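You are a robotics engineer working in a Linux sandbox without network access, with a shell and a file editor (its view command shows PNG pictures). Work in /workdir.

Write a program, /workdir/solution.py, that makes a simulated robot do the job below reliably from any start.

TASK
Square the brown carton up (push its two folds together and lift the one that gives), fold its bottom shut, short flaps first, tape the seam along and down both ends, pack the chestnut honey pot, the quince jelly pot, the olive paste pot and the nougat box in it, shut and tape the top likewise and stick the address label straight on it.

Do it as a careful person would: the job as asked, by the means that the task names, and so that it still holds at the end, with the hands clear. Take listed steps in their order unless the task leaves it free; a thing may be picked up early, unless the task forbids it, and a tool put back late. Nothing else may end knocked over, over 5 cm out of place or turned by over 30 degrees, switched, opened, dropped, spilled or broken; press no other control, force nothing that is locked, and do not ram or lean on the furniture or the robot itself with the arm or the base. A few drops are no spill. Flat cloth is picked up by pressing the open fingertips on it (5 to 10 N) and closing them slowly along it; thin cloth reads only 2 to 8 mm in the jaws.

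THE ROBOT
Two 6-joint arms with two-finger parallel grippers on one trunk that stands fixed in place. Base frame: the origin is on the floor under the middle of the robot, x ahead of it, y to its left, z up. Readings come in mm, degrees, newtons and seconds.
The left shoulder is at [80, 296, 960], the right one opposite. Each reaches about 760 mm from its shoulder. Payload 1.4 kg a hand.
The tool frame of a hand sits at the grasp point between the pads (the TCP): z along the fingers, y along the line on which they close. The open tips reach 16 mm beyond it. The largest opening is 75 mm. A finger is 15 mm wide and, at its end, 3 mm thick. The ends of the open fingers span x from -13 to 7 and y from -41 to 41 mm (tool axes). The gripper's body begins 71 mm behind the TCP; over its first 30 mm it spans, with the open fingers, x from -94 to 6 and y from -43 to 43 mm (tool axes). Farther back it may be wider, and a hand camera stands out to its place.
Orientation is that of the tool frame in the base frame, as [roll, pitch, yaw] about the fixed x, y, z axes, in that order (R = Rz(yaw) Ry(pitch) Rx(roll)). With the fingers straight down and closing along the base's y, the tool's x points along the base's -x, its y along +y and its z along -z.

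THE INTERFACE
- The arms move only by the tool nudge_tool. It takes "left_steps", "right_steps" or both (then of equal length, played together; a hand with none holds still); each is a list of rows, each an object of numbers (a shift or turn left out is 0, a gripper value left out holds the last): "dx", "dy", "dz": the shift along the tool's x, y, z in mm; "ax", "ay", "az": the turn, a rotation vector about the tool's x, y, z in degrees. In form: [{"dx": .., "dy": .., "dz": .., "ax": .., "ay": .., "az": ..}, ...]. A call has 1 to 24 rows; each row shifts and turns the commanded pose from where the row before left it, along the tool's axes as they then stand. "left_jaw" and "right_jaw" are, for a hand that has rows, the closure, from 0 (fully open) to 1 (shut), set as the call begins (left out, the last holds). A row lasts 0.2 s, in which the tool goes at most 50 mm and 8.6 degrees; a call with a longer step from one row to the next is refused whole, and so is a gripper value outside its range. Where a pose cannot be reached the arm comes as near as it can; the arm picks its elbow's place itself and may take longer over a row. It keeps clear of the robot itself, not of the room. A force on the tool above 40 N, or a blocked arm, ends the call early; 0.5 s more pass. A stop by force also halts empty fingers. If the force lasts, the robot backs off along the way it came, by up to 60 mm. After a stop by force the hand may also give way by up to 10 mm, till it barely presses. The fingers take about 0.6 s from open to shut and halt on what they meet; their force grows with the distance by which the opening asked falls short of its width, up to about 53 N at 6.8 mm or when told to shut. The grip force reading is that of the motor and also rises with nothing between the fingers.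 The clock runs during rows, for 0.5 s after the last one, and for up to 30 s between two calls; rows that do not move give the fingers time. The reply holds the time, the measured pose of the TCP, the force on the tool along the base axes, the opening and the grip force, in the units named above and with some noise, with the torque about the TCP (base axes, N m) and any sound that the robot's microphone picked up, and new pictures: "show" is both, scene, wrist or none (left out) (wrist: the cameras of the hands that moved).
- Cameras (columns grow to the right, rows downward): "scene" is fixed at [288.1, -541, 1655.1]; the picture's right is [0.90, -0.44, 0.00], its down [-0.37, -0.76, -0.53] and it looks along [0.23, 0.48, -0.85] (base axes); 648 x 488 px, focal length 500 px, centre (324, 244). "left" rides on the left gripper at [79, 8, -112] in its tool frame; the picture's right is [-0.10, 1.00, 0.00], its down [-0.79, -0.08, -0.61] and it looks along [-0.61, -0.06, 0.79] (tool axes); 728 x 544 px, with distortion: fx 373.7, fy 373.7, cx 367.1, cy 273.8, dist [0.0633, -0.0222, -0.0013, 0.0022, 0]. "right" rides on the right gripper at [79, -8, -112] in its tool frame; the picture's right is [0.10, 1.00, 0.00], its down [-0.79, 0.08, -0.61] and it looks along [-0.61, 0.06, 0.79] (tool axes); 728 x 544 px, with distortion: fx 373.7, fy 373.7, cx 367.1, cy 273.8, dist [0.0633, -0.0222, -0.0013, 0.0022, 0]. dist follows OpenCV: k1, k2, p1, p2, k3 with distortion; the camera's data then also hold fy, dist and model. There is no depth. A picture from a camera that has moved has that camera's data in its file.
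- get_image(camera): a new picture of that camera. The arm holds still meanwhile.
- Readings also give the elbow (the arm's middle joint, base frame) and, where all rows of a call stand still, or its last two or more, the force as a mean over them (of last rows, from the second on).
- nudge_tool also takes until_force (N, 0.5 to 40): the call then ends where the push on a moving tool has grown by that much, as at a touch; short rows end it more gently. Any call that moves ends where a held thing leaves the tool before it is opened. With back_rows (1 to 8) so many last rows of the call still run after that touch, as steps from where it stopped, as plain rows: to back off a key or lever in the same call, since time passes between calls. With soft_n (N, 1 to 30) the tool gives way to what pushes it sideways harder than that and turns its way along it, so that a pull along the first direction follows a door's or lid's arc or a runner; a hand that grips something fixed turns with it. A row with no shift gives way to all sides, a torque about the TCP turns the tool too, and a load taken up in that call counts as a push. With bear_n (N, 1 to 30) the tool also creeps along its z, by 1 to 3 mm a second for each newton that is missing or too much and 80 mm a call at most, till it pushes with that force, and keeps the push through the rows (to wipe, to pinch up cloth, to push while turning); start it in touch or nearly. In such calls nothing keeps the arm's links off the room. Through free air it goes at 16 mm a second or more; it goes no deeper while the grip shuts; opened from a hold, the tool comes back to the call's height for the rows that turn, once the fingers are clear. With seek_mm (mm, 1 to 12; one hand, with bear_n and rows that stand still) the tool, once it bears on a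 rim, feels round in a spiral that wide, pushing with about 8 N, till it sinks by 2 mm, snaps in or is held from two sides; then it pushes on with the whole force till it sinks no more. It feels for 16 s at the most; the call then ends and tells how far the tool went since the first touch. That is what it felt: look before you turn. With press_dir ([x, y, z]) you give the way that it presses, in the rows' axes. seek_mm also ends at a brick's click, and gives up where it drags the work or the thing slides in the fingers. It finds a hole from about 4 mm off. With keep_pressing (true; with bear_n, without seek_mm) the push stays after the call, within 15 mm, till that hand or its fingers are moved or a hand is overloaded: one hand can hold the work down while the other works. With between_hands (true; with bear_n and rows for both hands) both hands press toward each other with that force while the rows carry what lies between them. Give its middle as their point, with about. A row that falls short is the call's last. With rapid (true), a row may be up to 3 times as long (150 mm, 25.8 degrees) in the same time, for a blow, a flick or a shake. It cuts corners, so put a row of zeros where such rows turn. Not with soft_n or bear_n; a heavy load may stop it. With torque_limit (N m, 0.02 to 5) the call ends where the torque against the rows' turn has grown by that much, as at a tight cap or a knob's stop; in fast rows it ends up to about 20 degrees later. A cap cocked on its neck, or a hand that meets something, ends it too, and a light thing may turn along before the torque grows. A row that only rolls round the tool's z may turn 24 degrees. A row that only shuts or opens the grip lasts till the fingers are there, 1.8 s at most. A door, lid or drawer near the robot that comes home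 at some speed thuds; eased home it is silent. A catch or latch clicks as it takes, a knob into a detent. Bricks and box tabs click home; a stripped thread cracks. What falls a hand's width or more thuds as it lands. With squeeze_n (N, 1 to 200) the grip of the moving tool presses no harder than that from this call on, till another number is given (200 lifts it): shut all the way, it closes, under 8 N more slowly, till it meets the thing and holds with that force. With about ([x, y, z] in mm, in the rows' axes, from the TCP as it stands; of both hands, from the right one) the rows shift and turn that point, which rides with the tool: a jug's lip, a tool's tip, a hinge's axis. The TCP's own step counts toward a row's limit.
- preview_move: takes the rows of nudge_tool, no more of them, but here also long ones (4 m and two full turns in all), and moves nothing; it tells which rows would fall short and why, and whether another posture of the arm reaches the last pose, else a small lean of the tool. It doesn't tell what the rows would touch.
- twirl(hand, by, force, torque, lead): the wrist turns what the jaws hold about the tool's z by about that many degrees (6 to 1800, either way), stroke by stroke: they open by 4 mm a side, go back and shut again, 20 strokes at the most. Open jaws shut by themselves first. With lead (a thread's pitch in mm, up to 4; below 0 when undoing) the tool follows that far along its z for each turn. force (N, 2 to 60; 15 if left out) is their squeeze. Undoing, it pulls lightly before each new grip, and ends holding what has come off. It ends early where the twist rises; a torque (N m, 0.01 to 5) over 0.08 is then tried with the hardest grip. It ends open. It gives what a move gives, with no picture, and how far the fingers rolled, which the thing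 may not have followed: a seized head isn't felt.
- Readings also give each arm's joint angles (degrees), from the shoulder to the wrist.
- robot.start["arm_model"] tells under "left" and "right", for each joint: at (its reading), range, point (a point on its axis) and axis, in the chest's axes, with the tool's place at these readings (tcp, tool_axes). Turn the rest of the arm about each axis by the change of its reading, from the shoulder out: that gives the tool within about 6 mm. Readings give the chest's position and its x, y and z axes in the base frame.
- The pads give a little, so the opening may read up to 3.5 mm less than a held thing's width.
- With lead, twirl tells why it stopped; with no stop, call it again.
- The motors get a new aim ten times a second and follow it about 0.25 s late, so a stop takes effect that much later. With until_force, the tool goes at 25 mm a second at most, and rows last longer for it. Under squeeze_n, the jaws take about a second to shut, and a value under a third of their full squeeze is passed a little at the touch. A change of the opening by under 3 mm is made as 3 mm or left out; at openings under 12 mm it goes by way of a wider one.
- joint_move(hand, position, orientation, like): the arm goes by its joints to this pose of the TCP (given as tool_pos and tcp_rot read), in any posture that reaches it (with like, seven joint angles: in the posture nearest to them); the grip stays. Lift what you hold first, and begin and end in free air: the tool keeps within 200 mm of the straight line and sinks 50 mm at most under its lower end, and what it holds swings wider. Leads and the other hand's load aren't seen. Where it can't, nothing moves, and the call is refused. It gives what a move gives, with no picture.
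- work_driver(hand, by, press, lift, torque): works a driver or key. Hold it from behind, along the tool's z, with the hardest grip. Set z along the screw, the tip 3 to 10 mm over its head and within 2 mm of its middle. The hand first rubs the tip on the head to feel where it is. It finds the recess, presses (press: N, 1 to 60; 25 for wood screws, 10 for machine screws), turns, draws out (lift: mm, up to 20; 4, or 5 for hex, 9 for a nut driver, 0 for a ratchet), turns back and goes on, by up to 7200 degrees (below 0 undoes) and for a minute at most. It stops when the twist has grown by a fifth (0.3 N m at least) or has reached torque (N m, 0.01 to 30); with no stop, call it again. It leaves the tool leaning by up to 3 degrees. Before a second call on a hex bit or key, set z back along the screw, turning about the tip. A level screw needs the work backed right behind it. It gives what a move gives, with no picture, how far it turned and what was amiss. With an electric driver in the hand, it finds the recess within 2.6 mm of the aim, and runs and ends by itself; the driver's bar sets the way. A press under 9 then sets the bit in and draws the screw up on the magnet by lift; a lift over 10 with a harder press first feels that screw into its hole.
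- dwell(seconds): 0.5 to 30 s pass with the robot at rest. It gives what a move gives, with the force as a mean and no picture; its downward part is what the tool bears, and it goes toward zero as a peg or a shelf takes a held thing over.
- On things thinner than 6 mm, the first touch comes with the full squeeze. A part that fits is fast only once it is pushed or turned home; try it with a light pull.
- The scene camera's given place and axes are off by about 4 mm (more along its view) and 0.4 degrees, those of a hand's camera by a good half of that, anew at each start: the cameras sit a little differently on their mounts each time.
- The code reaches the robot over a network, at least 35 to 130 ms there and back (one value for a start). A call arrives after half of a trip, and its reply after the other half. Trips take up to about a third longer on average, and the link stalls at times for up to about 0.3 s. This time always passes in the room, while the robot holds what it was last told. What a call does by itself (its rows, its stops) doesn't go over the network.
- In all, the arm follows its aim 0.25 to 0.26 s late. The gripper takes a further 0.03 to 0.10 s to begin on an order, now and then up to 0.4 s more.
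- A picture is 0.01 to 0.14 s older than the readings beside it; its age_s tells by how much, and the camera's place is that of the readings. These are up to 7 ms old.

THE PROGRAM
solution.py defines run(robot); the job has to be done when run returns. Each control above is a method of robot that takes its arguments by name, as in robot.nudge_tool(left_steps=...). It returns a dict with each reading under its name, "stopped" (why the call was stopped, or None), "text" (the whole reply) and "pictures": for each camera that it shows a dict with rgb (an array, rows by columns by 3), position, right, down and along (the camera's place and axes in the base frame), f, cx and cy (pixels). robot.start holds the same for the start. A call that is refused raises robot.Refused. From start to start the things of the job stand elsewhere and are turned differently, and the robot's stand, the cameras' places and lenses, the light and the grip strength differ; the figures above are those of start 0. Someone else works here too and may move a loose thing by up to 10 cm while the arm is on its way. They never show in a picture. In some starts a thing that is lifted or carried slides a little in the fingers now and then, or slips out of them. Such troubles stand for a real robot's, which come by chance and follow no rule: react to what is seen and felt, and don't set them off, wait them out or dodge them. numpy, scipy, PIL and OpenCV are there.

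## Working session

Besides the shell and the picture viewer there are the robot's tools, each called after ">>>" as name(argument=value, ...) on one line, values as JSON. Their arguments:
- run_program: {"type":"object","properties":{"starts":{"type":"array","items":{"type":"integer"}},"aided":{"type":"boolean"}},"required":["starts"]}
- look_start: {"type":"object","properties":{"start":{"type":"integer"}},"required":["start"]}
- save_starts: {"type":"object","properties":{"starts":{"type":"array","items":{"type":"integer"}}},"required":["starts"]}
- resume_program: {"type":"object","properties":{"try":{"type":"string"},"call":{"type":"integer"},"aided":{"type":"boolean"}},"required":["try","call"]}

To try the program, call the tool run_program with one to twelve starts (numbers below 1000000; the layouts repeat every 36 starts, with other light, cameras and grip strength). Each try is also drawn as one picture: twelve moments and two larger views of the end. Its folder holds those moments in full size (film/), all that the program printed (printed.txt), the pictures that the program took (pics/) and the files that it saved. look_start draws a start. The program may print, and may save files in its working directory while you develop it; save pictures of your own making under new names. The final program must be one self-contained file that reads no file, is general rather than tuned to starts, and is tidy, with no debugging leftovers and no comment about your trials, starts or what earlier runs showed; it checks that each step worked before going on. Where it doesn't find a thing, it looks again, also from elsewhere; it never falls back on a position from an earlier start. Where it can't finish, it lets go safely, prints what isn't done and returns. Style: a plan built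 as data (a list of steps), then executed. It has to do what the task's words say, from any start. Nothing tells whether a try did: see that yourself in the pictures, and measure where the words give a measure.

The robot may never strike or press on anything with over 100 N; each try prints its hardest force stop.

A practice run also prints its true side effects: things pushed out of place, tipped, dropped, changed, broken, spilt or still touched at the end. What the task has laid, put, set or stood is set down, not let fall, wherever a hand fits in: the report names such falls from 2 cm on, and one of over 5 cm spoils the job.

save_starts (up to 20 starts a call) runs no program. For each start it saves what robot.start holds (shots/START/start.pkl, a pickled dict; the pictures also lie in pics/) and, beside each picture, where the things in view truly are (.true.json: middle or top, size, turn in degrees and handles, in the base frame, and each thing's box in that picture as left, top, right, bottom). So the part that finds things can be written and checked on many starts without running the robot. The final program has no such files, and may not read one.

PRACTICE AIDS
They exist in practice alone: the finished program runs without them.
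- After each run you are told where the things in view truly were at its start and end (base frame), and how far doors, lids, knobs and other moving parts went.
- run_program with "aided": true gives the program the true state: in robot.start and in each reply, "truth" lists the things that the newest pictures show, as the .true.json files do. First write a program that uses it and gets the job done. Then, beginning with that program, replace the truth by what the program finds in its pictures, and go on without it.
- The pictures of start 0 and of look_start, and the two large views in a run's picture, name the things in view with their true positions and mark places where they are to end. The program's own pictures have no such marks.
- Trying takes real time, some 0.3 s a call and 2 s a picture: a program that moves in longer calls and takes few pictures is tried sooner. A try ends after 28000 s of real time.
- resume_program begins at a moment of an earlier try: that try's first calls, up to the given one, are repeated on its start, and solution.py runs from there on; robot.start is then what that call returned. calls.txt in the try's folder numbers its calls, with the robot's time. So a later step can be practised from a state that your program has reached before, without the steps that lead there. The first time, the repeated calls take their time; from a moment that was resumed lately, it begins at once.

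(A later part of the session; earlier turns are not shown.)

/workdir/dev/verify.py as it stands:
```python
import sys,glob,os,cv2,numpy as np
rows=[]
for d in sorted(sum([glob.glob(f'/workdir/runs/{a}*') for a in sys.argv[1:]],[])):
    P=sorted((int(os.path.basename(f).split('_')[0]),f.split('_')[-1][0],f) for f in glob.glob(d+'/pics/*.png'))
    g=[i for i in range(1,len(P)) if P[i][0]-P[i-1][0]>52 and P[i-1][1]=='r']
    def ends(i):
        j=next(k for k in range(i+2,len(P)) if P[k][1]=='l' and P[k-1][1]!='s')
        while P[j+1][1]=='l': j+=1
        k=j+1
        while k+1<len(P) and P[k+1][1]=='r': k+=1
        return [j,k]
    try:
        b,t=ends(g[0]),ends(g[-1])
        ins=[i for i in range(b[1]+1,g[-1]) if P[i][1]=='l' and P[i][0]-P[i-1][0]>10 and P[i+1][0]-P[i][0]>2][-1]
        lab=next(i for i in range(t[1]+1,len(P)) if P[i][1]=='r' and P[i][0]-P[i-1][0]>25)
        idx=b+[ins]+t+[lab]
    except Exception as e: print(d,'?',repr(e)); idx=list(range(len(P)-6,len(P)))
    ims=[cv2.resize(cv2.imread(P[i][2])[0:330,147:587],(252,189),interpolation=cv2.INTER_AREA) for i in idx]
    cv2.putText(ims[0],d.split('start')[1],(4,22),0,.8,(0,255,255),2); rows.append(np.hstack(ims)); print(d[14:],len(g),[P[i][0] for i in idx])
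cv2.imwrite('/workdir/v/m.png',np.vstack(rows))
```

>>> run_program(starts=[238,242,243,244,247,248])

```text
start 238: the program ran to its end; ended at 1688 s after 933 calls; force stops 0; side effects: none; picture: runs/111_start238/film.png
truly, at the start (base frame, mm): brown carton middle [471.0, -181.0, 722.0], turned -105.0 degrees; chestnut honey pot middle [499.0, 27.0, 753.0], turned -134.0 degrees; brown carton inside top [428.0, -170.0, 803.0], turned -105.0 degrees; quince jelly pot middle [413.0, 107.0, 753.0], turned -95.0 degrees; olive paste pot middle [599.0, 177.0, 753.0], turned 120.0 degrees; nougat box middle [459.0, 202.0, 755.0], turned -91.0 degrees; address label middle [667.0, 37.0, 795.0], turned -124.0 degrees; brown carton left bottom flap middle [394.0, -130.0, 728.0], turned to 0.0 degrees (shut 90.0, open 0.0); brown carton front bottom flap middle [383.0, -158.0, 722.0], turned to 0.0 degrees (shut 90.0, open 0.0); brown carton back bottom flap middle [342.0, -313.0, 731.0], turned to 0.0 degrees (shut 90.0, open 0.0); brown carton left wall middle [479.0, -152.0, 728.0], turned to 2.0 degrees (shut 90.0, open 0.0); brown carton back wall middle [430.0, -336.0, 731.0], turned to 178.0 degrees (shut 90.0, open 0.0); brown carton left top flap middle [563.0, -174.0, 728.0], turned to 0.0 degrees (shut 90.0, open 0.0); brown carton front top flap middle [559.0, -204.0, 722.0], turned to 0.0 degrees (shut 90.0, open 0.0); brown carton back top flap middle [519.0, -359.0, 731.0], turned to 0.0 degrees (shut 90.0, open 0.0); small sauce bottle middle [490.0, 729.0, 800.0], turned -90.0 degrees
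truly, at the end (base frame, mm): brown carton middle [354.0, -168.0, 772.0], turned 121.0 degrees; address label middle [390.0, -150.0, 825.0], turned -151.0 degrees; brown carton front top flap middle [388.0, -147.0, 823.0], turned to 90.2 degrees (shut 90.0, open 0.0); brown carton left top flap middle [461.0, -186.0, 819.0], turned to 89.9 degrees (shut 90.0, open 0.0); brown carton left wall middle [482.0, -221.0, 772.0], turned to 89.9 degrees (shut 90.0, open 0.0); brown carton back top flap middle [459.0, -104.0, 823.0], turned to 90.2 degrees (shut 90.0, open 0.0); brown carton right top flap middle [387.0, -65.0, 819.0], turned to 90.0 degrees (shut 90.0, open 0.0); brown carton front bottom flap middle [388.0, -147.0, 722.0], turned to 90.0 degrees (shut 90.0, open 0.0); red tape gun middle [482.0, -560.0, 749.0], turned 8.0 degrees; brown carton right wall middle [366.0, -30.0, 772.0], turned to 89.9 degrees (shut 90.0, open 0.0)
truly, parts that move: brown carton left bottom flap turns from 90 (shut) to 0 (open) degrees: 0 at the start, -0.4 to 99.3 on the way, 89.7 at the end; brown carton front bottom flap turns from 90 (shut) to 0 (open) degrees: 0 at the start, -1.5 to 90.3 on the way, 90 at the end; brown carton back bottom flap turns from 90 (shut) to 0 (open) degrees: 0 at the start, -63.8 to 90.3 on the way, 90 at the end; brown carton left wall turns from 90 (shut) to 0 (open) degrees: 2 at the start, 2 to 133.2 on the way, 89.9 at the end; brown carton back wall turns from 90 (shut) to 0 (open) degrees: 178 at the start, 46.8 to 178 on the way, 90.1 at the end; brown carton left top flap turns from 90 (shut) to 0 (open) degrees: 0 at the start, -28.1 to 98.4 on the way, 89.9 at the end; brown carton front top flap turns from 90 (shut) to 0 (open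) degrees: 0 at the start, 0 to 90.3 on the way, 90.2 at the end; brown carton back top flap turns from 90 (shut) to 0 (open) degrees: 0 at the start, -0.8 to 90.3 on the way, 90.2 at the end
The carton is packed, taped and labelled.

start 242: the program ran to its end; ended at 1788 s after 925 calls; force stops 1, the hardest at 53 N; side effects: none; picture: runs/111_start242/film.png
truly, at the start (base frame, mm): brown carton middle [487.0, -55.0, 722.0], turned -75.0 degrees; chestnut honey pot middle [416.0, 159.0, 753.0], turned 26.0 degrees; brown carton inside top [444.0, -66.0, 803.0], turned -75.0 degrees; quince jelly pot middle [368.0, 299.0, 753.0], turned 137.0 degrees; olive paste pot middle [546.0, 292.0, 753.0], turned -21.0 degrees; nougat box middle [523.0, 172.0, 755.0], turned 145.0 degrees; address label middle [641.0, 181.0, 795.0], turned -104.0 degrees; brown carton left bottom flap middle [394.0, -49.0, 728.0], turned to 0.0 degrees (shut 90.0, open 0.0); brown carton front bottom flap middle [399.0, -79.0, 722.0], turned to 0.0 degrees (shut 90.0, open 0.0); brown carton left wall middle [479.0, -25.0, 728.0], turned to 2.0 degrees (shut 90.0, open 0.0); brown carton back bottom flap middle [441.0, -233.0, 731.0], turned to 0.0 degrees (shut 90.0, open 0.0); brown carton right bottom flap middle [453.0, -261.0, 725.0], turned to -0.0 degrees (shut 90.0, open 0.0); brown carton back wall middle [529.0, -209.0, 731.0], turned to 178.0 degrees (shut 90.0, open 0.0); brown carton left top flap middle [563.0, -2.0, 728.0], turned to 0.0 degrees (shut 90.0, open 0.0); brown carton right wall middle [537.0, -238.0, 725.0], turned to 2.0 degrees (shut 90.0, open 0.0); brown carton front top flap middle [575.0, -30.0, 722.0], turned to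 0.0 degrees (shut 90.0, open 0.0)
truly, at the end (base frame, mm): brown carton middle [355.0, -157.0, 772.0], turned 120.0 degrees; address label middle [446.0, -99.0, 825.0], turned -150.0 degrees; brown carton front top flap middle [390.0, -136.0, 823.0], turned to 90.2 degrees (shut 90.0, open 0.0); brown carton left top flap middle [461.0, -177.0, 819.0], turned to 90.0 degrees (shut 90.0, open 0.0); brown carton left wall middle [482.0, -212.0, 772.0], turned to 89.8 degrees (shut 90.0, open 0.0); brown carton back top flap middle [461.0, -95.0, 823.0], turned to 90.3 degrees (shut 90.0, open 0.0); brown carton right top flap middle [390.0, -54.0, 819.0], turned to 90.0 degrees (shut 90.0, open 0.0); red tape gun middle [540.0, -485.0, 749.0], turned 14.0 degrees
truly, parts that move: brown carton left bottom flap turns from 90 (shut) to 0 (open) degrees: 0 at the start, -0.5 to 98.9 on the way, 89.7 at the end; brown carton front bottom flap turns from 90 (shut) to 0 (open) degrees: 0 at the start, -3.5 to 90.3 on the way, 90 at the end; brown carton left wall turns from 90 (shut) to 0 (open) degrees: 2 at the start, 2 to 133 on the way, 89.8 at the end; brown carton back bottom flap turns from 90 (shut) to 0 (open) degrees: 0 at the start, -46.9 to 90.3 on the way, 90 at the end; brown carton right bottom flap turns from 90 (shut) to 0 (open) degrees: -0 at the start, -8.7 to 98.7 on the way, 89.7 at the end; brown carton back wall turns from 90 (shut) to 0 (open) degrees: 178 at the start, 47 to 178 on the way, 90.2 at the end; brown carton left top flap turns from 90 (shut) to 0 (open) degrees: 0 at the start, -27.9 to 99.5 on the way, 90 at the end; brown carton right wall turns from 90 (shut) to 0 (open) degrees: 2 at the start, 2 to 133 on the way, 89.8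 at the end
The carton is packed, taped and labelled.

start 243: the program ran to its end; ended at 806 s after 430 calls; force stops 0; side effects: none; picture: runs/111_start243/film.png
truly, at the start (base frame, mm): brown carton middle [444.0, -172.0, 722.0], turned -83.0 degrees; chestnut honey pot middle [328.0, 14.0, 753.0], turned -130.0 degrees; brown carton inside top [400.0, -177.0, 803.0], turned -83.0 degrees; quince jelly pot middle [330.0, 103.0, 753.0], turned 80.0 degrees; olive paste pot middle [483.0, 23.0, 753.0], turned -167.0 degrees; nougat box middle [471.0, 157.0, 755.0], turned 25.0 degrees; address label middle [593.0, 58.0, 795.0], turned -80.0 degrees; brown carton left bottom flap middle [354.0, -153.0, 728.0], turned to 0.0 degrees (shut 90.0, open 0.0); brown carton front bottom flap middle [354.0, -183.0, 722.0], turned to 0.0 degrees (shut 90.0, open 0.0); brown carton left wall middle [440.0, -142.0, 728.0], turned to 2.0 degrees (shut 90.0, open 0.0); brown carton back bottom flap middle [373.0, -342.0, 731.0], turned to 0.0 degrees (shut 90.0, open 0.0); brown carton back wall middle [464.0, -331.0, 731.0], turned to 178.0 degrees (shut 90.0, open 0.0); brown carton left top flap middle [527.0, -131.0, 728.0], turned to 0.0 degrees (shut 90.0, open 0.0); brown carton right bottom flap middle [381.0, -371.0, 725.0], turned to -0.0 degrees (shut 90.0, open 0.0); brown carton front top flap middle [535.0, -161.0, 722.0], turned to 0.0 degrees (shut 90.0, open 0.0); brown carton right wall middle [468.0, -361.0, 725.0], turned to 2.0 degrees (shut 90.0, open 0.0)
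truly, at the end (base frame, mm): brown carton middle [485.0, -103.0, 851.0], turned 119.0 degrees; chestnut honey pot middle [440.0, 339.0, 753.0], turned 43.0 degrees; brown carton inside top [414.0, -143.0, 896.0], turned 119.0 degrees; quince jelly pot middle [402.0, 239.0, 753.0], turned -128.0 degrees; nougat box middle [471.0, 157.0, 755.0], turned 25.0 degrees; address label middle [593.0, 58.0, 795.0], turned -80.0 degrees; brown carton back bottom flap middle [369.0, -165.0, 927.0], turned to 52.0 degrees (shut 90.0, open 0.0); brown carton back wall middle [341.0, -180.0, 851.0], turned to 91.1 degrees (shut 90.0, open 0.0); brown carton left bottom flap middle [448.0, -203.0, 900.0], turned to 88.0 degrees (shut 90.0, open 0.0); brown carton left wall middle [467.0, -239.0, 851.0], turned to 88.9 degrees (shut 90.0, open 0.0); brown carton back top flap middle [342.0, -180.0, 760.0], turned to 1.3 degrees (shut 90.0, open 0.0); brown carton front bottom flap middle [457.0, -119.0, 927.0], turned to 52.0 degrees (shut 90.0, open 0.0); brown carton right bottom flap middle [378.0, -80.0, 900.0], turned to 88.0 degrees (shut 90.0, open 0.0); brown carton left top flap middle [467.0, -239.0, 764.0], turned to 0.9 degrees (shut 90.0, open 0.0); brown carton right wall middle [359.0, -44.0, 851.0], turned to 88.9 degrees (shut 90.0, open 0.0); brown carton right top flap middle [359.0, -44.0, 764.0], turned to 1.1 degrees (shut 90.0, open 0.0)
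truly, parts that move: brown carton left bottom flap turns from 90 (shut) to 0 (open) degrees: 0 at the start, 0 to 101.7 on the way, 88 at the end; brown carton front bottom flap turns from 90 (shut) to 0 (open) degrees: 0 at the start, -0.7 to 90.3 on the way, 52 at the end; brown carton left wall turns from 90 (shut) to 0 (open) degrees: 2 at the start, 2 to 131 on the way, 88.9 at the end; brown carton back bottom flap turns from 90 (shut) to 0 (open) degrees: 0 at the start, -54.7 to 90.3 on the way, 52 at the end; brown carton back wall turns from 90 (shut) to 0 (open) degrees: 178 at the start, 49 to 178 on the way, 91.1 at the end; brown carton left top flap turns from 90 (shut) to 0 (open) degrees: 0 at the start, -1.6 to 0.9 on the way, 0.9 at the end; brown carton right bottom flap turns from 90 (shut) to 0 (open) degrees: -0 at the start, -16.1 to 101.5 on the way, 88 at the end; brown carton front top flap turns from 90 (shut) to 0 (open) degrees: 0 at the start, -1 to 3.3 on the way, -0.9 at the end
Stopped: the right hand has no room at [ 722. -549.  801.]. Not done: tape its bottom; turn it upright; open its top out; pack the chestnut honey pot; pack the quince jelly pot; pack the olive paste pot; pack the nougat box; see that all goods are in; raise the short top flaps; lean a short top flap in; fold the short top flaps down; fold the long top flaps over them; tape its top; stick the label on; see that the label is on; lay the gun back; take the hands clear

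start 244: the program ran to its end; ended at 1632 s after 893 calls; force stops 0; side effects: none; picture: runs/111_start244/film.png
truly, at the start (base frame, mm): brown carton middle [467.0, -48.0, 722.0], turned -87.0 degrees; chestnut honey pot middle [273.0, 233.0, 753.0], turned -172.0 degrees; brown carton inside top [422.0, -50.0, 803.0], turned -87.0 degrees; quince jelly pot middle [283.0, 378.0, 753.0], turned 54.0 degrees; olive paste pot middle [415.0, 137.0, 753.0], turned -72.0 degrees; nougat box middle [408.0, 242.0, 755.0], turned -88.0 degrees; address label middle [533.0, 195.0, 795.0], turned -105.0 degrees; label feeder middle [559.0, 189.0, 757.0], turned -105.0 degrees; brown carton left bottom flap middle [378.0, -22.0, 728.0], turned to 0.0 degrees (shut 90.0, open 0.0); brown carton front bottom flap middle [375.0, -53.0, 722.0], turned to 0.0 degrees (shut 90.0, open 0.0); brown carton back bottom flap middle [383.0, -212.0, 731.0], turned to 0.0 degrees (shut 90.0, open 0.0); brown carton left wall middle [465.0, -18.0, 728.0], turned to 2.0 degrees (shut 90.0, open 0.0); brown carton right bottom flap middle [389.0, -242.0, 725.0], turned to -0.0 degrees (shut 90.0, open 0.0); brown carton back wall middle [474.0, -208.0, 731.0], turned to 178.0 degrees (shut 90.0, open 0.0); brown carton right wall middle [476.0, -238.0, 725.0], turned to 2.0 degrees (shut 90.0, open 0.0); brown carton left top flap middle [552.0, -14.0, 728.0], turned to 0.0 degrees (shut 90.0, open 0.0)
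truly, at the end (base frame, mm): brown carton middle [354.0, -168.0, 772.0], turned 123.0 degrees; address label middle [445.0, -103.0, 825.0], turned -147.0 degrees; brown carton front top flap middle [387.0, -146.0, 823.0], turned to 90.1 degrees (shut 90.0, open 0.0); red tape gun middle [446.0, -454.0, 749.0], turned 2.0 degrees; brown carton left top flap middle [461.0, -183.0, 819.0], turned to 90.0 degrees (shut 90.0, open 0.0); brown carton left wall middle [483.0, -217.0, 772.0], turned to 89.9 degrees (shut 90.0, open 0.0); brown carton right top flap middle [383.0, -64.0, 819.0], turned to 90.0 degrees (shut 90.0, open 0.0); brown carton back top flap middle [456.0, -101.0, 823.0], turned to 90.3 degrees (shut 90.0, open 0.0); brown carton front bottom flap middle [387.0, -146.0, 722.0], turned to 90.0 degrees (shut 90.0, open 0.0); label feeder middle [558.0, 189.0, 757.0], turned -105.0 degrees; brown carton right wall middle [360.0, -30.0, 772.0], turned to 89.9 degrees (shut 90.0, open 0.0)
truly, parts that move: brown carton left bottom flap turns from 90 (shut) to 0 (open) degrees: 0 at the start, -0.2 to 99.6 on the way, 89.7 at the end; brown carton front bottom flap turns from 90 (shut) to 0 (open) degrees: 0 at the start, -0.2 to 90.3 on the way, 90 at the end; brown carton back bottom flap turns from 90 (shut) to 0 (open) degrees: 0 at the start, -59.6 to 90.3 on the way, 90 at the end; brown carton left wall turns from 90 (shut) to 0 (open) degrees: 2 at the start, 2 to 131.9 on the way, 89.9 at the end; brown carton right bottom flap turns from 90 (shut) to 0 (open) degrees: -0 at the start, -13.2 to 100.4 on the way, 89.7 at the end; brown carton back wall turns from 90 (shut) to 0 (open) degrees: 178 at the start, 48.1 to 178 on the way, 90.1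 at the end; brown carton right wall turns from 90 (shut) to 0 (open) degrees: 2 at the start, 2 to 131.9 on the way, 89.9 at the end; brown carton left top flap turns from 90 (shut) to 0 (open) degrees: 0 at the start, -28.4 to 96.4 on the way, 90 at the end
The carton is packed, taped and labelled.

start 247: the program ran to its end; ended at 1650 s after 895 calls; force stops 0; side effects: none; picture: runs/111_start247/film.png
truly, at the start (base frame, mm): brown carton middle [395.0, -130.0, 722.0], turned -90.0 degrees; chestnut honey pot middle [306.0, 104.0, 753.0], turned -132.0 degrees; brown carton inside top [350.0, -130.0, 803.0], turned -90.0 degrees; quince jelly pot middle [310.0, 218.0, 753.0], turned 76.0 degrees; olive paste pot middle [472.0, 220.0, 753.0], turned 145.0 degrees; nougat box middle [395.0, 108.0, 755.0], turned 54.0 degrees; address label middle [510.0, 90.0, 795.0], turned -90.0 degrees; brown carton left bottom flap middle [308.0, -100.0, 728.0], turned to 0.0 degrees (shut 90.0, open 0.0); brown carton front bottom flap middle [304.0, -130.0, 722.0], turned to 0.0 degrees (shut 90.0, open 0.0); brown carton left wall middle [395.0, -100.0, 728.0], turned to 2.0 degrees (shut 90.0, open 0.0); brown carton left top flap middle [482.0, -100.0, 728.0], turned to 0.0 degrees (shut 90.0, open 0.0); brown carton back bottom flap middle [304.0, -290.0, 731.0], turned to 0.0 degrees (shut 90.0, open 0.0); brown carton front top flap middle [486.0, -130.0, 722.0], turned to 0.0 degrees (shut 90.0, open 0.0); brown carton back wall middle [395.0, -290.0, 731.0], turned to 178.0 degrees (shut 90.0, open 0.0); brown carton right bottom flap middle [307.0, -320.0, 725.0], turned to -0.0 degrees (shut 90.0, open 0.0); brown carton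 right wall middle [395.0, -320.0, 725.0], turned to 2.0 degrees (shut 90.0, open 0.0)
truly, at the end (base frame, mm): brown carton middle [337.0, -214.0, 772.0], turned 120.0 degrees; address label middle [437.0, -156.0, 825.0], turned -150.0 degrees; brown carton front top flap middle [372.0, -193.0, 823.0], turned to 90.1 degrees (shut 90.0, open 0.0); brown carton left top flap middle [443.0, -234.0, 819.0], turned to 90.0 degrees (shut 90.0, open 0.0); red tape gun middle [418.0, -516.0, 749.0], turned 10.0 degrees; brown carton left wall middle [464.0, -269.0, 772.0], turned to 89.9 degrees (shut 90.0, open 0.0); brown carton back top flap middle [443.0, -152.0, 823.0], turned to 90.3 degrees (shut 90.0, open 0.0); brown carton right top flap middle [372.0, -111.0, 819.0], turned to 90.0 degrees (shut 90.0, open 0.0); brown carton front bottom flap middle [372.0, -193.0, 722.0], turned to 90.0 degrees (shut 90.0, open 0.0); brown carton right wall middle [351.0, -76.0, 772.0], turned to 89.9 degrees (shut 90.0, open 0.0); brown carton back wall middle [478.0, -131.0, 772.0], turned to 90.1 degrees (shut 90.0, open 0.0)
truly, parts that move: brown carton left bottom flap turns from 90 (shut) to 0 (open) degrees: 0 at the start, 0 to 97.1 on the way, 89.7 at the end; brown carton front bottom flap turns from 90 (shut) to 0 (open) degrees: 0 at the start, -4.9 to 90.3 on the way, 90 at the end; brown carton left wall turns from 90 (shut) to 0 (open) degrees: 2 at the start, 2 to 130.5 on the way, 89.9 at the end; brown carton left top flap turns from 90 (shut) to 0 (open) degrees: 0 at the start, -28.6 to 97.1 on the way, 90 at the end; brown carton back bottom flap turns from 90 (shut) to 0 (open) degrees: 0 at the start, -48.5 to 90.3 on the way, 90 at the end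; brown carton front top flap turns from 90 (shut) to 0 (open) degrees: 0 at the start, -0.3 to 90.3 on the way, 90.1 at the end; brown carton back wall turns from 90 (shut) to 0 (open) degrees: 178 at the start, 49.5 to 178 on the way, 90.1 at the end; brown carton right bottom flap turns from 90 (shut) to 0 (open) degrees: -0 at the start, -7 to 97.5 on the way, 89.7 at the end
The carton is packed, taped and labelled.

start 248: the program ran to its end; ended at 1724 s after 918 calls; force stops 0; side effects: none; picture: runs/111_start248/film.png
truly, at the start (base frame, mm): brown carton middle [399.0, -138.0, 722.0], turned -95.0 degrees; chestnut honey pot middle [439.0, 136.0, 753.0], turned 50.0 degrees; brown carton inside top [354.0, -134.0, 803.0], turned -95.0 degrees; quince jelly pot middle [343.0, 71.0, 753.0], turned -138.0 degrees; olive paste pot middle [458.0, 25.0, 753.0], turned 3.0 degrees; nougat box middle [484.0, 252.0, 755.0], turned 0.0 degrees; address label middle [586.0, 52.0, 795.0], turned -63.0 degrees; brown carton front bottom flap middle [308.0, -130.0, 722.0], turned to 0.0 degrees (shut 90.0, open 0.0); brown carton left bottom flap middle [315.0, -100.0, 728.0], turned to 0.0 degrees (shut 90.0, open 0.0); brown carton left wall middle [402.0, -108.0, 728.0], turned to 2.0 degrees (shut 90.0, open 0.0); brown carton back bottom flap middle [293.0, -289.0, 731.0], turned to 0.0 degrees (shut 90.0, open 0.0); brown carton back wall middle [384.0, -297.0, 731.0], turned to 178.0 degrees (shut 90.0, open 0.0); brown carton right bottom flap middle [294.0, -319.0, 725.0], turned to -0.0 degrees (shut 90.0, open 0.0); brown carton right wall middle [381.0, -328.0, 725.0], turned to 2.0 degrees (shut 90.0, open 0.0); brown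 carton left top flap middle [489.0, -116.0, 728.0], turned to 0.0 degrees (shut 90.0, open 0.0); brown carton front top flap middle [490.0, -147.0, 722.0], turned to 0.0 degrees (shut 90.0, open 0.0)
truly, at the end (base frame, mm): brown carton middle [336.0, -271.0, 772.0], turned 121.0 degrees; address label middle [436.0, -209.0, 825.0], turned -149.0 degrees; brown carton front top flap middle [371.0, -251.0, 823.0], turned to 90.1 degrees (shut 90.0, open 0.0); brown carton left top flap middle [443.0, -291.0, 819.0], turned to 90.0 degrees (shut 90.0, open 0.0); brown carton right top flap middle [370.0, -168.0, 819.0], turned to 90.0 degrees (shut 90.0, open 0.0); brown carton back top flap middle [442.0, -209.0, 823.0], turned to 90.2 degrees (shut 90.0, open 0.0); brown carton left wall middle [463.0, -326.0, 772.0], turned to 89.9 degrees (shut 90.0, open 0.0); red tape gun middle [451.0, -516.0, 749.0], turned 7.0 degrees; brown carton right wall middle [350.0, -133.0, 772.0], turned to 89.9 degrees (shut 90.0, open 0.0); brown carton back wall middle [477.0, -188.0, 772.0], turned to 90.1 degrees (shut 90.0, open 0.0)
truly, parts that move: brown carton front bottom flap turns from 90 (shut) to 0 (open) degrees: 0 at the start, -4 to 90.3 on the way, 90 at the end; brown carton left bottom flap turns from 90 (shut) to 0 (open) degrees: 0 at the start, -1.2 to 101.3 on the way, 89.7 at the end; brown carton left wall turns from 90 (shut) to 0 (open) degrees: 2 at the start, 2 to 130.7 on the way, 89.9 at the end; brown carton back bottom flap turns from 90 (shut) to 0 (open) degrees: 0 at the start, -59.9 to 90.3 on the way, 90 at the end; brown carton back wall turns from 90 (shut) to 0 (open) degrees: 178 at the start, 49.3 to 178 on the way, 90.1 at the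 end; brown carton right bottom flap turns from 90 (shut) to 0 (open) degrees: -0 at the start, -30.2 to 101.4 on the way, 89.7 at the end; brown carton right wall turns from 90 (shut) to 0 (open) degrees: 2 at the start, 2 to 130.7 on the way, 89.9 at the end; brown carton left top flap turns from 90 (shut) to 0 (open) degrees: 0 at the start, -28.1 to 98 on the way, 90 at the end
The carton is packed, taped and labelled.
```

```bash
cd /workdir && python dev/verify.py 111 | tail -5; ls runs/111_start243 runs/111_start243/pics | tail -30; grep -n "has no room" -B12 -A6 solution.py | head -80
```

```text
/workdir/runs/111_start243 ? IndexError('list index out of range')
111_start243 0 [456, 460, 462, 464, 467, 469]
111_start244 2 [427, 430, 651, 875, 878, 922]
111_start247 2 [472, 475, 629, 854, 857, 921]
111_start248 2 [487, 490, 657, 880, 883, 947]
417_right.json
417_right.png
438_scene.json
438_scene.png
440_right.json
440_right.png
441_scene.json
441_scene.png
443_right.json
443_right.png
447_scene.json
447_scene.png
449_left.json
449_left.png
451_right.json
451_right.png
454_scene.json
454_scene.png
456_right.json
456_right.png
460_scene.json
460_scene.png
462_left.json
462_left.png
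464_right.json
464_right.png
467_scene.json
467_scene.png
469_right.json
469_right.png
720-        jumps = (np.abs(np.diff(q, axis=1)).max(-1) > 100) & (norm(np.diff(ways[..., :3, 3], axis=1)) < 80)
721-        order = np.argsort(cost)
722-        order = order[((room > 5) & ~jumps.any(1))[order]][:1500]
723-        best, least = None, np.inf
724-        for part in np.array_split(order, len(order) // 30 + 1):
725-            if not len(part) or cost[part[0]] > least:
726-                break
727-            gap = self.clearance(hand, q[part], skip, width, work, **others).min(1)
728-            total = np.where(gap < need - self.leeway, np.inf, cost[part] + 3 * np.maximum(margin - gap, 0))
729-            if total.min() < least:
730-                best, least = part[total.argmin()], total.min()
731-        if best is None:
732:            raise NoRoom(f'the {hand} hand has no room at {ways[0, 0, :3, 3].round()}')
733-        return best
734-
735-    def joint_line(self, hand, a, b, step, twist):
736-        """Joint angles along the line from a (left out) to b, so close that each is one row's way."""
737-        frames = forward(hand, np.linspace(a, b, 9))
738-        shift = norm(np.diff(frames[:, :3, 3], axis=0)).max()
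--
2496-        dip, swing, flip = random.uniform(0, 18, count), random.uniform(-50, 50, count), random.choice([-1, 1], count)
2497-        grips = by_tip(15 * X, spin(1, dip) @ spin(2, swing) @ axes(np.tile(X, (count, 1)), y=np.outer(flip, Z)))
2498-        goals = seam_of(carton) @ pose(171 * X + np.outer(random.choice([-33, 33], count), Y), spin(2, 180))
2499-        laying = [pose((x, 0, height), spin(1, 36)) @ pose(-15 * X)
2500-                  for x, height in ((50, 105), (50, 75), (36, 60), (27, 45), (22, 30), (20, 17))]
2501-        drawing = [pose((x, 0, height)) for x, height in ((-40, 0), (0, 0), (-25, 8), (-45, 70))]
2502-        ways = np.stack([self.label @ move @ grips for move in drawing] + [goals @ move @ grips for move in laying], 1)
2503-        k = rig.choose(LEFT, ways, dip + 0.3 * np.abs(swing), ['feeder', 'label', 'carton'], 14,
2504-                       carton.boxes() + rig.things['feeder'], need=need)
2505-        return ways[k], grips[k], goals[k]
2506-
2507-    def clear_feeder(self):
2508:        """Looks at the label, and slides the carton away from it if the hand has no room between them."""
2509-        rig = self.rig
2510-        rig.park(RIGHT)
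2511-        self.views = [view for sight in (vec(.5, 0, -1), vec(1, -.3, -.6))
2512-                      if (view := rig.look(LEFT, place(self.label, 40 * X), self.label[:3, :3] @ sight, 250))]
2513-        self.keep_label(self.search('label', spot_label))
2514-        middles = [self.stand_near(self.bench + (-10, -by), (620, 440)) for by in (60, 110)]
```

View /workdir/v/m.png

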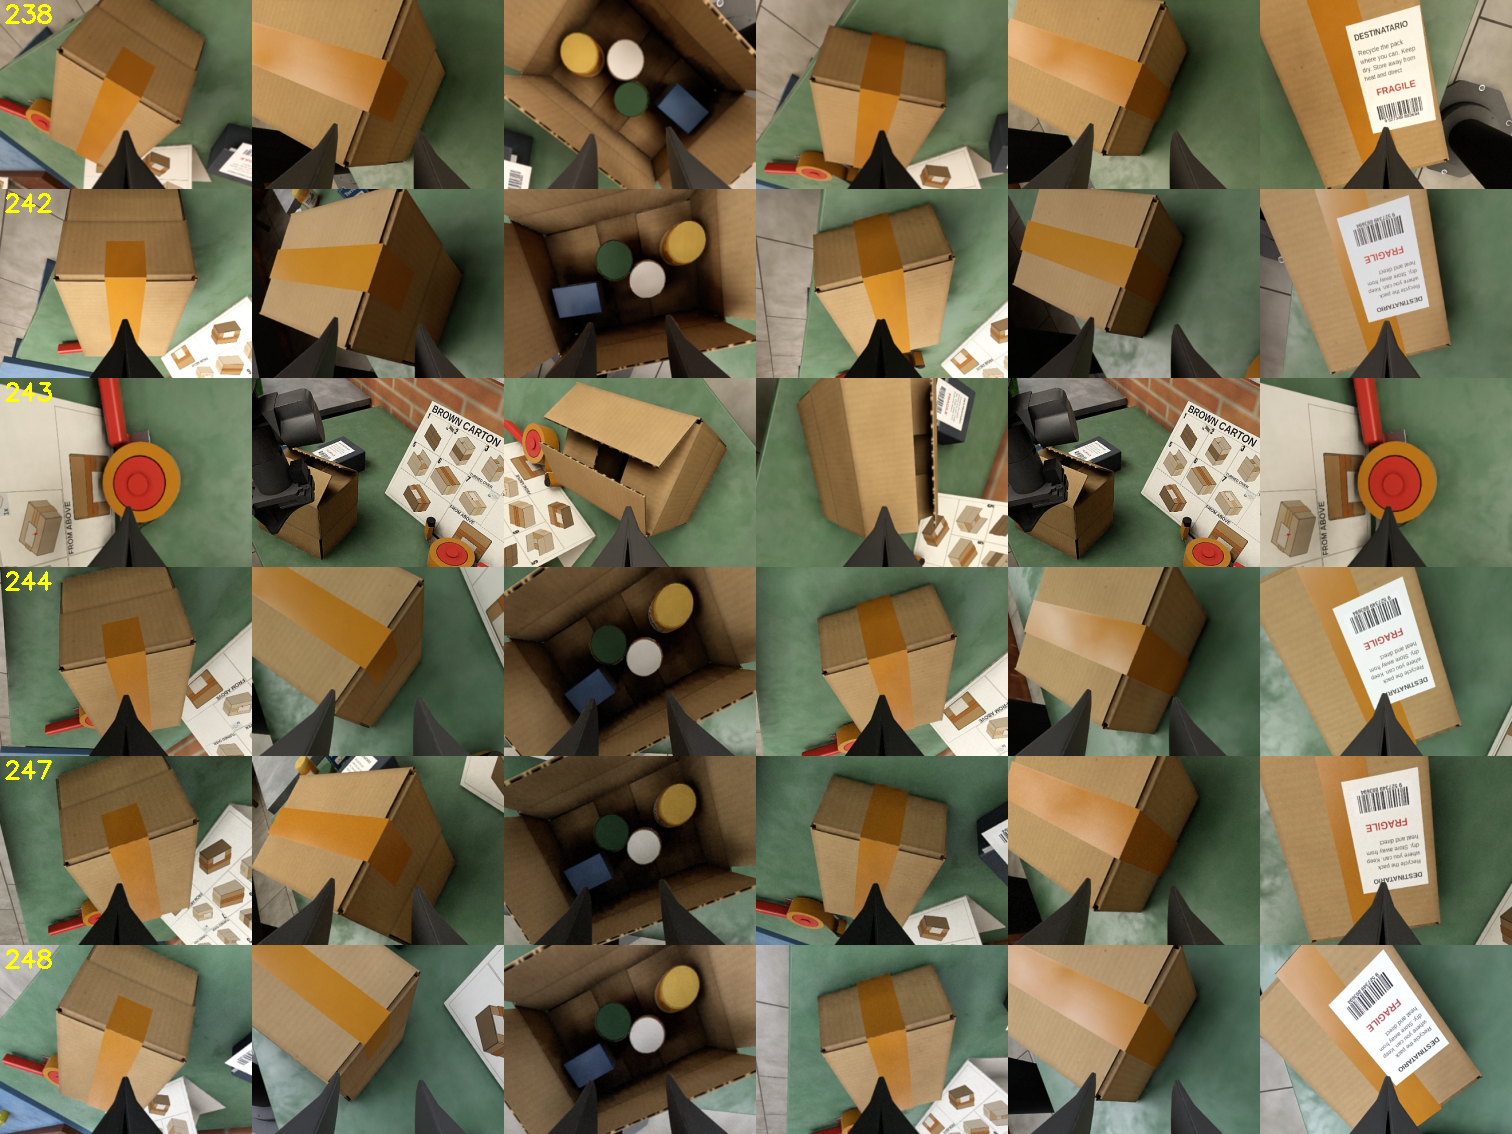

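```bash
cd /workdir && tail -50 runs/111_start243/calls.txt | cut -c1-200; grep -n -i "force" runs/111_start242/calls.txt | grep -i -v until_force | cut -c1-260 | head; ls src; wc -l src/*
```

```text
381 721.7 s nudge_tool
382 723.3 s nudge_tool
383 724.5 s nudge_tool
384 725.8 s nudge_tool
385 727.0 s nudge_tool
386 728.3 s nudge_tool
387 729.5 s nudge_tool
388 730.7 s nudge_tool
389 731.9 s nudge_tool
390 733.1 s nudge_tool
391 734.3 s nudge_tool
392 735.5 s nudge_tool
393 737.0 s nudge_tool
394 738.6 s nudge_tool
395 741.4 s nudge_tool
396 741.5 s get_image
397 743.8 s nudge_tool
398 743.9 s get_image
399 745.6 s get_image
400 749.1 s nudge_tool
401 749.2 s get_image
402 753.1 s nudge_tool
403 756.8 s nudge_tool
404 757.6 s nudge_tool
405 757.7 s get_image
406 761.6 s nudge_tool
407 761.7 s get_image
408 764.3 s nudge_tool
409 764.5 s get_image
410 768.5 s nudge_tool
411 770.7 s nudge_tool
412 772.0 s get_image
413 776.0 s nudge_tool
414 776.2 s get_image
415 780.0 s nudge_tool
416 780.9 s nudge_tool
417 781.7 s nudge_tool
418 781.8 s get_image
419 785.2 s nudge_tool
420 785.3 s get_image
421 788.2 s nudge_tool
422 788.4 s get_image
423 792.0 s nudge_tool
424 794.4 s nudge_tool
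425 795.7 s get_image
426 799.8 s nudge_tool
427 799.9 s get_image
428 803.9 s nudge_tool
429 804.7 s nudge_tool
430 805.5 s nudge_tool
a_geom.py
b_vision.py
c_rig.py
d_carton.py
d_things.py
e_job.py
f_square.py
g_flaps.py
h_goods.py
i_tape.py
j_label.py
k_run.py
   317 src/a_geom.py
   232 src/b_vision.py
   425 src/c_rig.py
   210 src/d_carton.py
   161 src/d_things.py
   289 src/e_job.py
   258 src/f_square.py
   276 src/g_flaps.py
   131 src/h_goods.py
   226 src/i_tape.py
    79 src/j_label.py
    38 src/k_run.py
  2642 total
```

View /workdir/runs/111_start243/film.png

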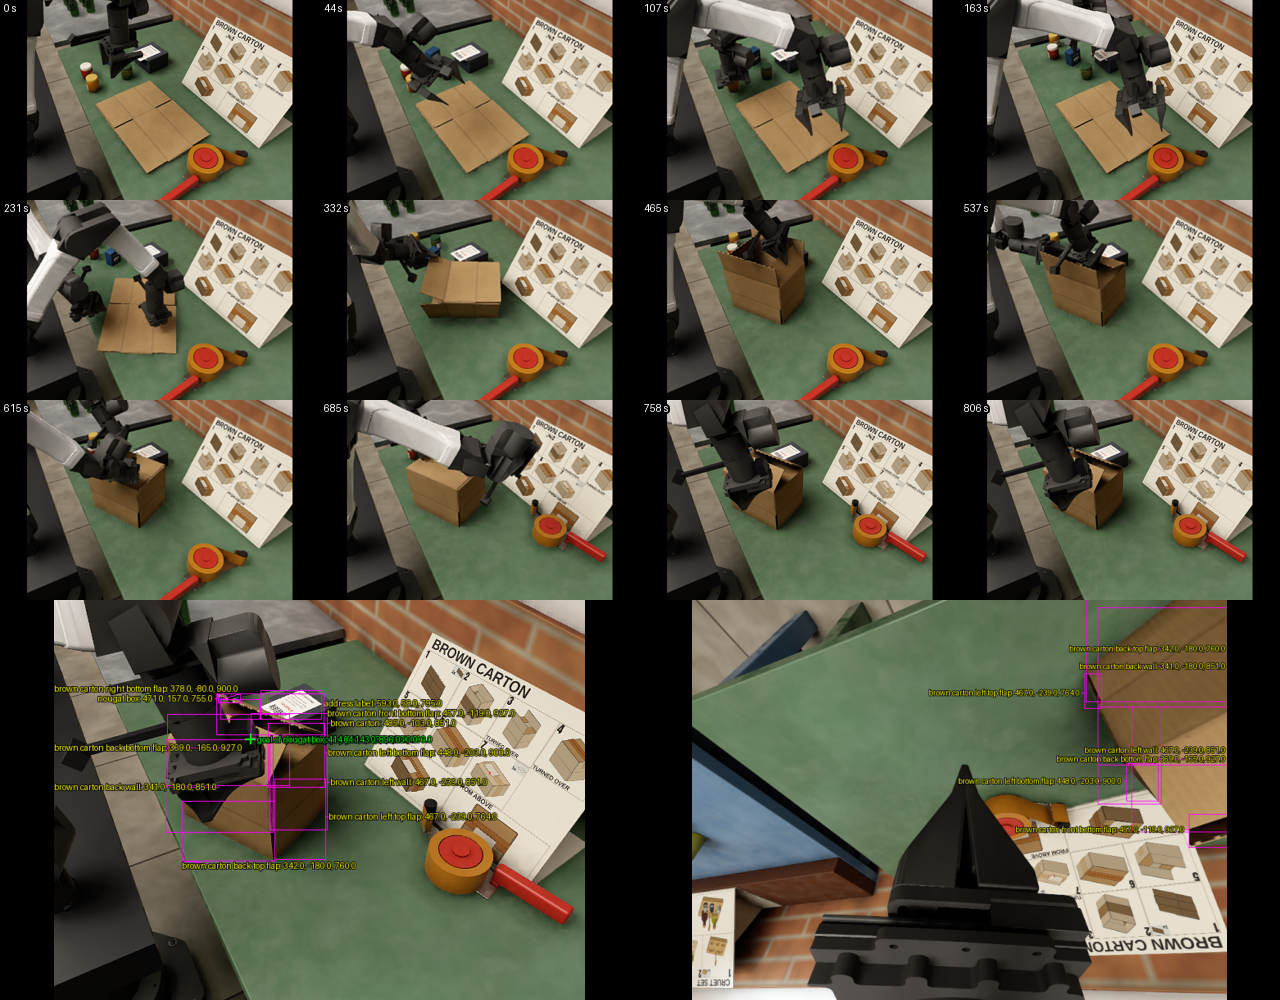

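```bash
cd /workdir && cat src/i_tape.py
```

```text
    # ---- the tape

    def find_gun(self):
        rig, views, gun = self.rig, [self.rig.picture('scene')], self.gun
        for y in (-520, -400, -640, -250):
            gun = spot_gun(views) if gun is None else gun
            target = vec(450, y, TABLE) if gun is None else place(gun, (-140, 45, 0))
            views += filter(None, [rig.look(RIGHT, target, vec(0.3, (y + 520) / 400, -1), 330)])
            gun = spot_gun(views)
            if gun is not None and len(views) > 1:
                self.gun, rig.things['gun'] = gun, gun_boxes(gun)
                return
        raise Trouble('the tape gun is not to be seen')

    def turn_gun(self, goal):
        """Takes the gun by its handle and slides it over the table till it lies at the goal."""
        rig, random, count = self.rig, self.rig.random, 2000
        lean, along = random.uniform(-35, 35, count), random.uniform(-270, -195, count)
        grips = gun_grasp(lean, random.choice([0, 180], count), along)
        ways = np.array([self.gun, self.gun, *between(self.gun, goal, 30, 12), goal]) @ grips[:, None]
        ways[:, [0, -1]] = ways[:, [0, -1]] @ pose(-55 * Z)
        way = ways[rig.choose(RIGHT, ways, 0.5 * np.abs(lean) + 0.3 * np.abs(along + 215), ['gun'], 55, [])]
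        if not 17 < self.grasp(RIGHT, way[0], way[1], 55, 30) < 26:
            raise Trouble('the gun\'s handle is not in the fingers')
        rig.move({RIGHT: way[2:-1]}, twist=4)
        rig.settle({RIGHT: way[-2]})
        self.gun, rig.things['gun'] = goal, gun_boxes(goal)
        self.let_go(RIGHT, 55)

    def return_gun(self):
        """Lays the gun as it lay before it was used."""
        for _ in range(3):
            self.find_gun()
            off = change_between(self.gun @ GUN_MIDDLE, self.gun_home @ GUN_MIDDLE)
            if norm(off[:3]) < 20 and norm(off[3:]) < 10:
                return
            self.turn_gun(self.gun_home)
        raise Trouble('the gun is not back in its place')

    def gun_in_hand(self, view, guess, spread):
        """The gun's frame in the axes of the hand that holds it, as its camera shows it."""
        tool = self.rig[RIGHT].tool
        fit = Fit(lambda off: gun_shape(tool @ pose(off[:3], turn(off[3:])) @ guess, handle=False), np.zeros(6), spread,
                  [view], 48, sway=lambda *_: view.frame)
        print('   in hand', fit.values, round(fit.quality, 2))
        return pose(fit.values[:3], turn(fit.values[3:])) @ guess if fit.quality > 0.25 else guess

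    def take_gun(self):
        """Takes the gun with the hand's camera toward the roller; turns it first if the wrist can't get round.

        Tells how it lay in the hand before it was lifted.
        """
        rig = self.rig
        for _ in range(3):
            self.find_gun()
            self.gun_home = self.gun if self.gun_home is None else self.gun_home
            if rig[RIGHT].reach(self.gun @ GUN_HOLD)[1] > 8:
                break
            moves, far = table_moves(place(self.gun, (-215, 32, 0)), 120, 30, range(0, 91, 5))
            goals = moves @ self.gun
            outlines = GUN_OUTLINE @ np.swapaxes(goals[:, :3, :3], 1, 2) + goals[:, None, :3, 3]
            gap = np.min([apart(outlines, corners) for corners in self.screens('gun')], 0)
            cost = (0.3 * far + 10 * np.maximum(16 - rig[RIGHT].reach(goals @ GUN_HOLD)[1], 0) + np.maximum(70 - gap, 0)
                    + np.maximum(self.front + 10 - outlines[..., 0].min(1), 0))
            print('turn', change_between(self.gun @ GUN_MIDDLE, goals[cost.argmin()] @ GUN_MIDDLE), gap[cost.argmin()].round())
            self.turn_gun(goals[cost.argmin()])
        if not 17 < self.grasp(RIGHT, self.gun @ GUN_HOLD @ pose(-50 * Z), self.gun @ GUN_HOLD, 55, 200) < 26:
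            raise Trouble('the gun\'s handle is not in the fingers')
        rig[RIGHT].carry('gun', gun_balls(GUN_IN_HAND))
        as_taken = self.gun_in_hand(rig.picture(RIGHT), GUN_IN_HAND, (3, 3, 3, .3, .3, .3))
        rig.shift(RIGHT, 60 * Z, step=10)
        return as_taken

    def set_gun(self, as_taken):
        """Takes the gun to where the stroke begins, and sees how far it has slid or sagged in the fingers."""
        rig, self.gun_hold = self.rig, GUN_HOLD
        rig.travel(RIGHT, self.holding(STROKE['to the end'][0]), step=25, twist=6)
        view = rig.picture(RIGHT)
        slid = self.gun_in_hand(view, as_taken, (8, .3, 10, .5, 8, .5))
        if norm(place(slid, HUB) - place(as_taken, HUB)) > 14:
            rig[RIGHT].carry('gun', gun_balls(slid))
            raise Trouble('the gun has slid in the fingers')
        sagged = self.gun_in_hand(view, as_taken, (.8, .3, .5, .5, 8, .5)) @ inverse(as_taken)
        self.gun_hold = GUN_HOLD @ inverse(sagged)
        if min(rig[RIGHT].reach(self.holding(row))[1] for rows in STROKE.values() for row in rows) < 0:
            raise Trouble('the gun is held so that the hand does not reach through the stroke')
        rig.guide(RIGHT, inverse(self.gun_hold)[:3, 3])

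    def hold_shut(self, shut):
        """The left hand's open fingers press both long flaps down, near the seam's left end."""
        rig, seam, count = self.rig, seam_of(shut), 600
        slant, flip = rig.random.uniform(10, 55, (count, 1, 1)), rig.random.choice([-1, 1], (count, 1, 1))
        rotation = axes(-Z * cos(slant) - seam[:3, 0] * sin(slant), y=seam[:3, 1] * flip)
        ways = touching(place(seam, [(199, 0, height) for height in (85, 40, 0)]), Z, rotation)
        way = self.pick(LEFT, [self.carton, shut, shut], (ways, np.abs(slant.ravel() - 35)), 60)
        rig.travel(LEFT, way[0], jaws={LEFT: 75}, margin=15)
        rig.guide(LEFT, TIP)
        rig.glide({LEFT: way[0]})
        rig.glide({LEFT: way[1]}, step=7)
        rig.glide({LEFT: way[2]}, {LEFT: -6 * Z}, jaws={LEFT: 44}, squeeze_n=30)
        if rig[LEFT].force[2] < 20:
            rig.glide({LEFT: way[2]}, {LEFT: -9 * Z})
        self.keep(shut)

    def holding(self, row, by=0.0):
        """The right hand's frame for a row of the stroke, shifted along the seam."""
        seam = seam_of(self.carton)
        return gun_at(place(seam, (row[0] + by, 0, row[1])), seam[:3, 0], float(row[2])) @ self.gun_hold

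    def roll(self, rows, by=0.0):
        along = seam_of(self.carton)[:3, 0]
        for row in rows:
            missed = self.rig.glide({RIGHT: self.holding(row, by)}, {RIGHT: row[3] * along - row[4] * Z})[RIGHT]
            HOOK(self, row, missed)
            if abs(missed[:3] @ along) > 28:
                raise Trouble('the gun is held up')

    def roll_till(self, sound, rows, by, times):
        """Goes through rows till a sound has been heard more than so many times. Tells the last row."""
        for row in rows:
            self.roll([row], by)
            if self.rig.heard.count(sound) > times:
                break
        return row

    def roll_up_to_wall(self, rows):
        """Goes through rows and on till the roller bears on the end wall. Tells how far along the seam it went on."""
        self.roll(rows[:-1])
        return rows[-1][3] * self.rig.feel(RIGHT, self.holding(rows[-1]), rows[-1][3] * seam_of(self.carton)[:3, 0])

    def beside_seam(self, end, need):
        """How the left fingertips come to hold the carton down where the gun can pass them; and the shut carton."""
        rig, count, shut = self.rig, 5000, self.carton.folded(end, dict.fromkeys(range(4), 90))
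        rotation, lean = self.leaning(count, 0.6, vec(0.1, -0.4, -1))
        spots = place(seam_of(shut), rig.random.uniform((150, -70, 0), (200, -45, 0), (count, 3)))
        ways = np.stack([touching(spots + height * Z, Z, rotation) for height in (34, 0, 0, 0)], 1)
        passing = np.array([*map(self.holding, STROKE['round the edge'][:2] + STROKE['tilt back'][:1] + STROKE['cut'][:1])])
        with rig.keeping_free([box for frame in passing for box in gun_boxes(frame @ inverse(self.gun_hold))]):
            return ways[rig.choose(LEFT, ways, 0.2 * lean, ['carton'], 0, shut.boxes(), 25, need,
                                   other=rig.joints(RIGHT, passing))], shut

    def tape(self, holding_way):
        """Rolls the tape up the right end, along the seam and down the left end, and cuts it there.

        Tells whether it has stayed in one piece till then.
        """
        rig = self.rig
        rig.heard.clear()
        wall = self.roll_up_to_wall(STROKE['to the end'])
        self.roll_till('rip', STROKE['make it take'], wall, 0)
        self.roll(STROKE['up'], wall)
        if 'rip' not in rig.heard:
            self.roll([(-70, 14, -30, 0, 0)])
            self.lift_off(LEFT, 85)
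            raise Trouble('the tape does not take')
        self.roll(STROKE['onto the top'], wall)
        self.roll(STROKE['along'])
        self.lift_off(LEFT)
        rig.park(LEFT)
        self.roll(STROKE['on'])
        rig.travel(LEFT, holding_way[0], jaws={LEFT: 0}, margin=15)
        self.press(LEFT, holding_way[:2], 12)
        wall = self.roll_up_to_wall(STROKE['round the edge'])
        self.roll(STROKE['down'], wall)
        torn = rig.heard.count('snap')
        self.roll(STROKE['tilt back'], wall)
        lean = self.roll_till('snap', STROKE['cut'], wall, torn)[2]
        self.roll([(258, -40, lean - 3, 0, 0), (275, -36, 35, 0, 0)], wall)
        self.lift_off(LEFT)
        rig.park(LEFT)
        rig.shift(RIGHT, 90 * Z)
        print('rips', rig.heard.count('rip'), torn, rig.heard.count('snap'))
        return not torn

    def put_gun(self):
        """Lowers the gun till the table bears it, which is sooner if it has slid in the fingers."""
        rig, frame = self.rig, self.gun @ GUN_HOLD
        rig.travel(RIGHT, shifted(frame, 60 * Z), step=25, twist=6)
        rig.guide(RIGHT, GUN_IN_HAND[:3, 3])
        for height in (36, 25, 15, 6, -2):
            rig.glide({RIGHT: shifted(frame, height * Z)})
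            print('   down', height, rig[RIGHT].tool[2, 3] - frame[2, 3], rig[RIGHT].force)
            if rig[RIGHT].force[2] > 14:
                break
        rig[RIGHT].carry()
        rig.move({RIGHT: rig[RIGHT].tool}, jaws={RIGHT: 55}, hold=3)
        rig.back_off(RIGHT, 70)

    def seal(self, end):
        if end not in self.taped:
            self.bring_to(self.bench)
            try:
                holding_way, shut = self.beside_seam(end, 10)
            except NoRoom:
                self.bring_to(self.bench - (10, 15), 0)
                holding_way, shut = self.beside_seam(end, 2)
            ajar, as_taken = self.carton, self.take_gun()
            try:
                self.hold_shut(shut)
                self.set_gun(as_taken)
                if self.tape(holding_way):
                    self.taped.add(end)
            finally:
                self.rig.things['carton'] += ajar.boxes() * (end not in self.taped)
            self.put_gun()
            self.find_carton([RIGHT], shear=0.3, flaps=3, others=[ajar] * (end not in self.taped))
        if end not in self.taped or not all(map(self.tape_shows, HANDS)):
            self.taped.discard(end)
            raise Trouble('the tape does not run along the seam and down both ends')

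    def tape_shows(self, hand):
        """Whether the tape is seen to run down the end wall on a hand's side."""
        rig, frame = self.rig, seam_of(self.carton)
        if hand == LEFT:
            frame = frame @ pose((LENGTH + 2 * CARD) * X, spin(2, 180))
        leg, moves = [(0, y, z) for z in (-10, -20) for y in (-8, 8)], frame @ pose(np.outer(range(-10, 11, 5), Y))
        for sight in (vec(1, 0, -1), vec(1, .5, -.7), vec(1, -.5, -.7)):
            view = rig.look(hand, frame[:3, 3], frame[:3, :3] @ sight, 260)
            shows = view is not None and match([view], [('tape', leg, 1)], moves).max() > 0.75
            HOOK(self, 'taped', [view], frame)
            print('tape seen', hand, view and match([view], [('tape', leg, 1)], moves).max().round(2))
            if shows:
                break
        rig.park(hand)
        return shows
```

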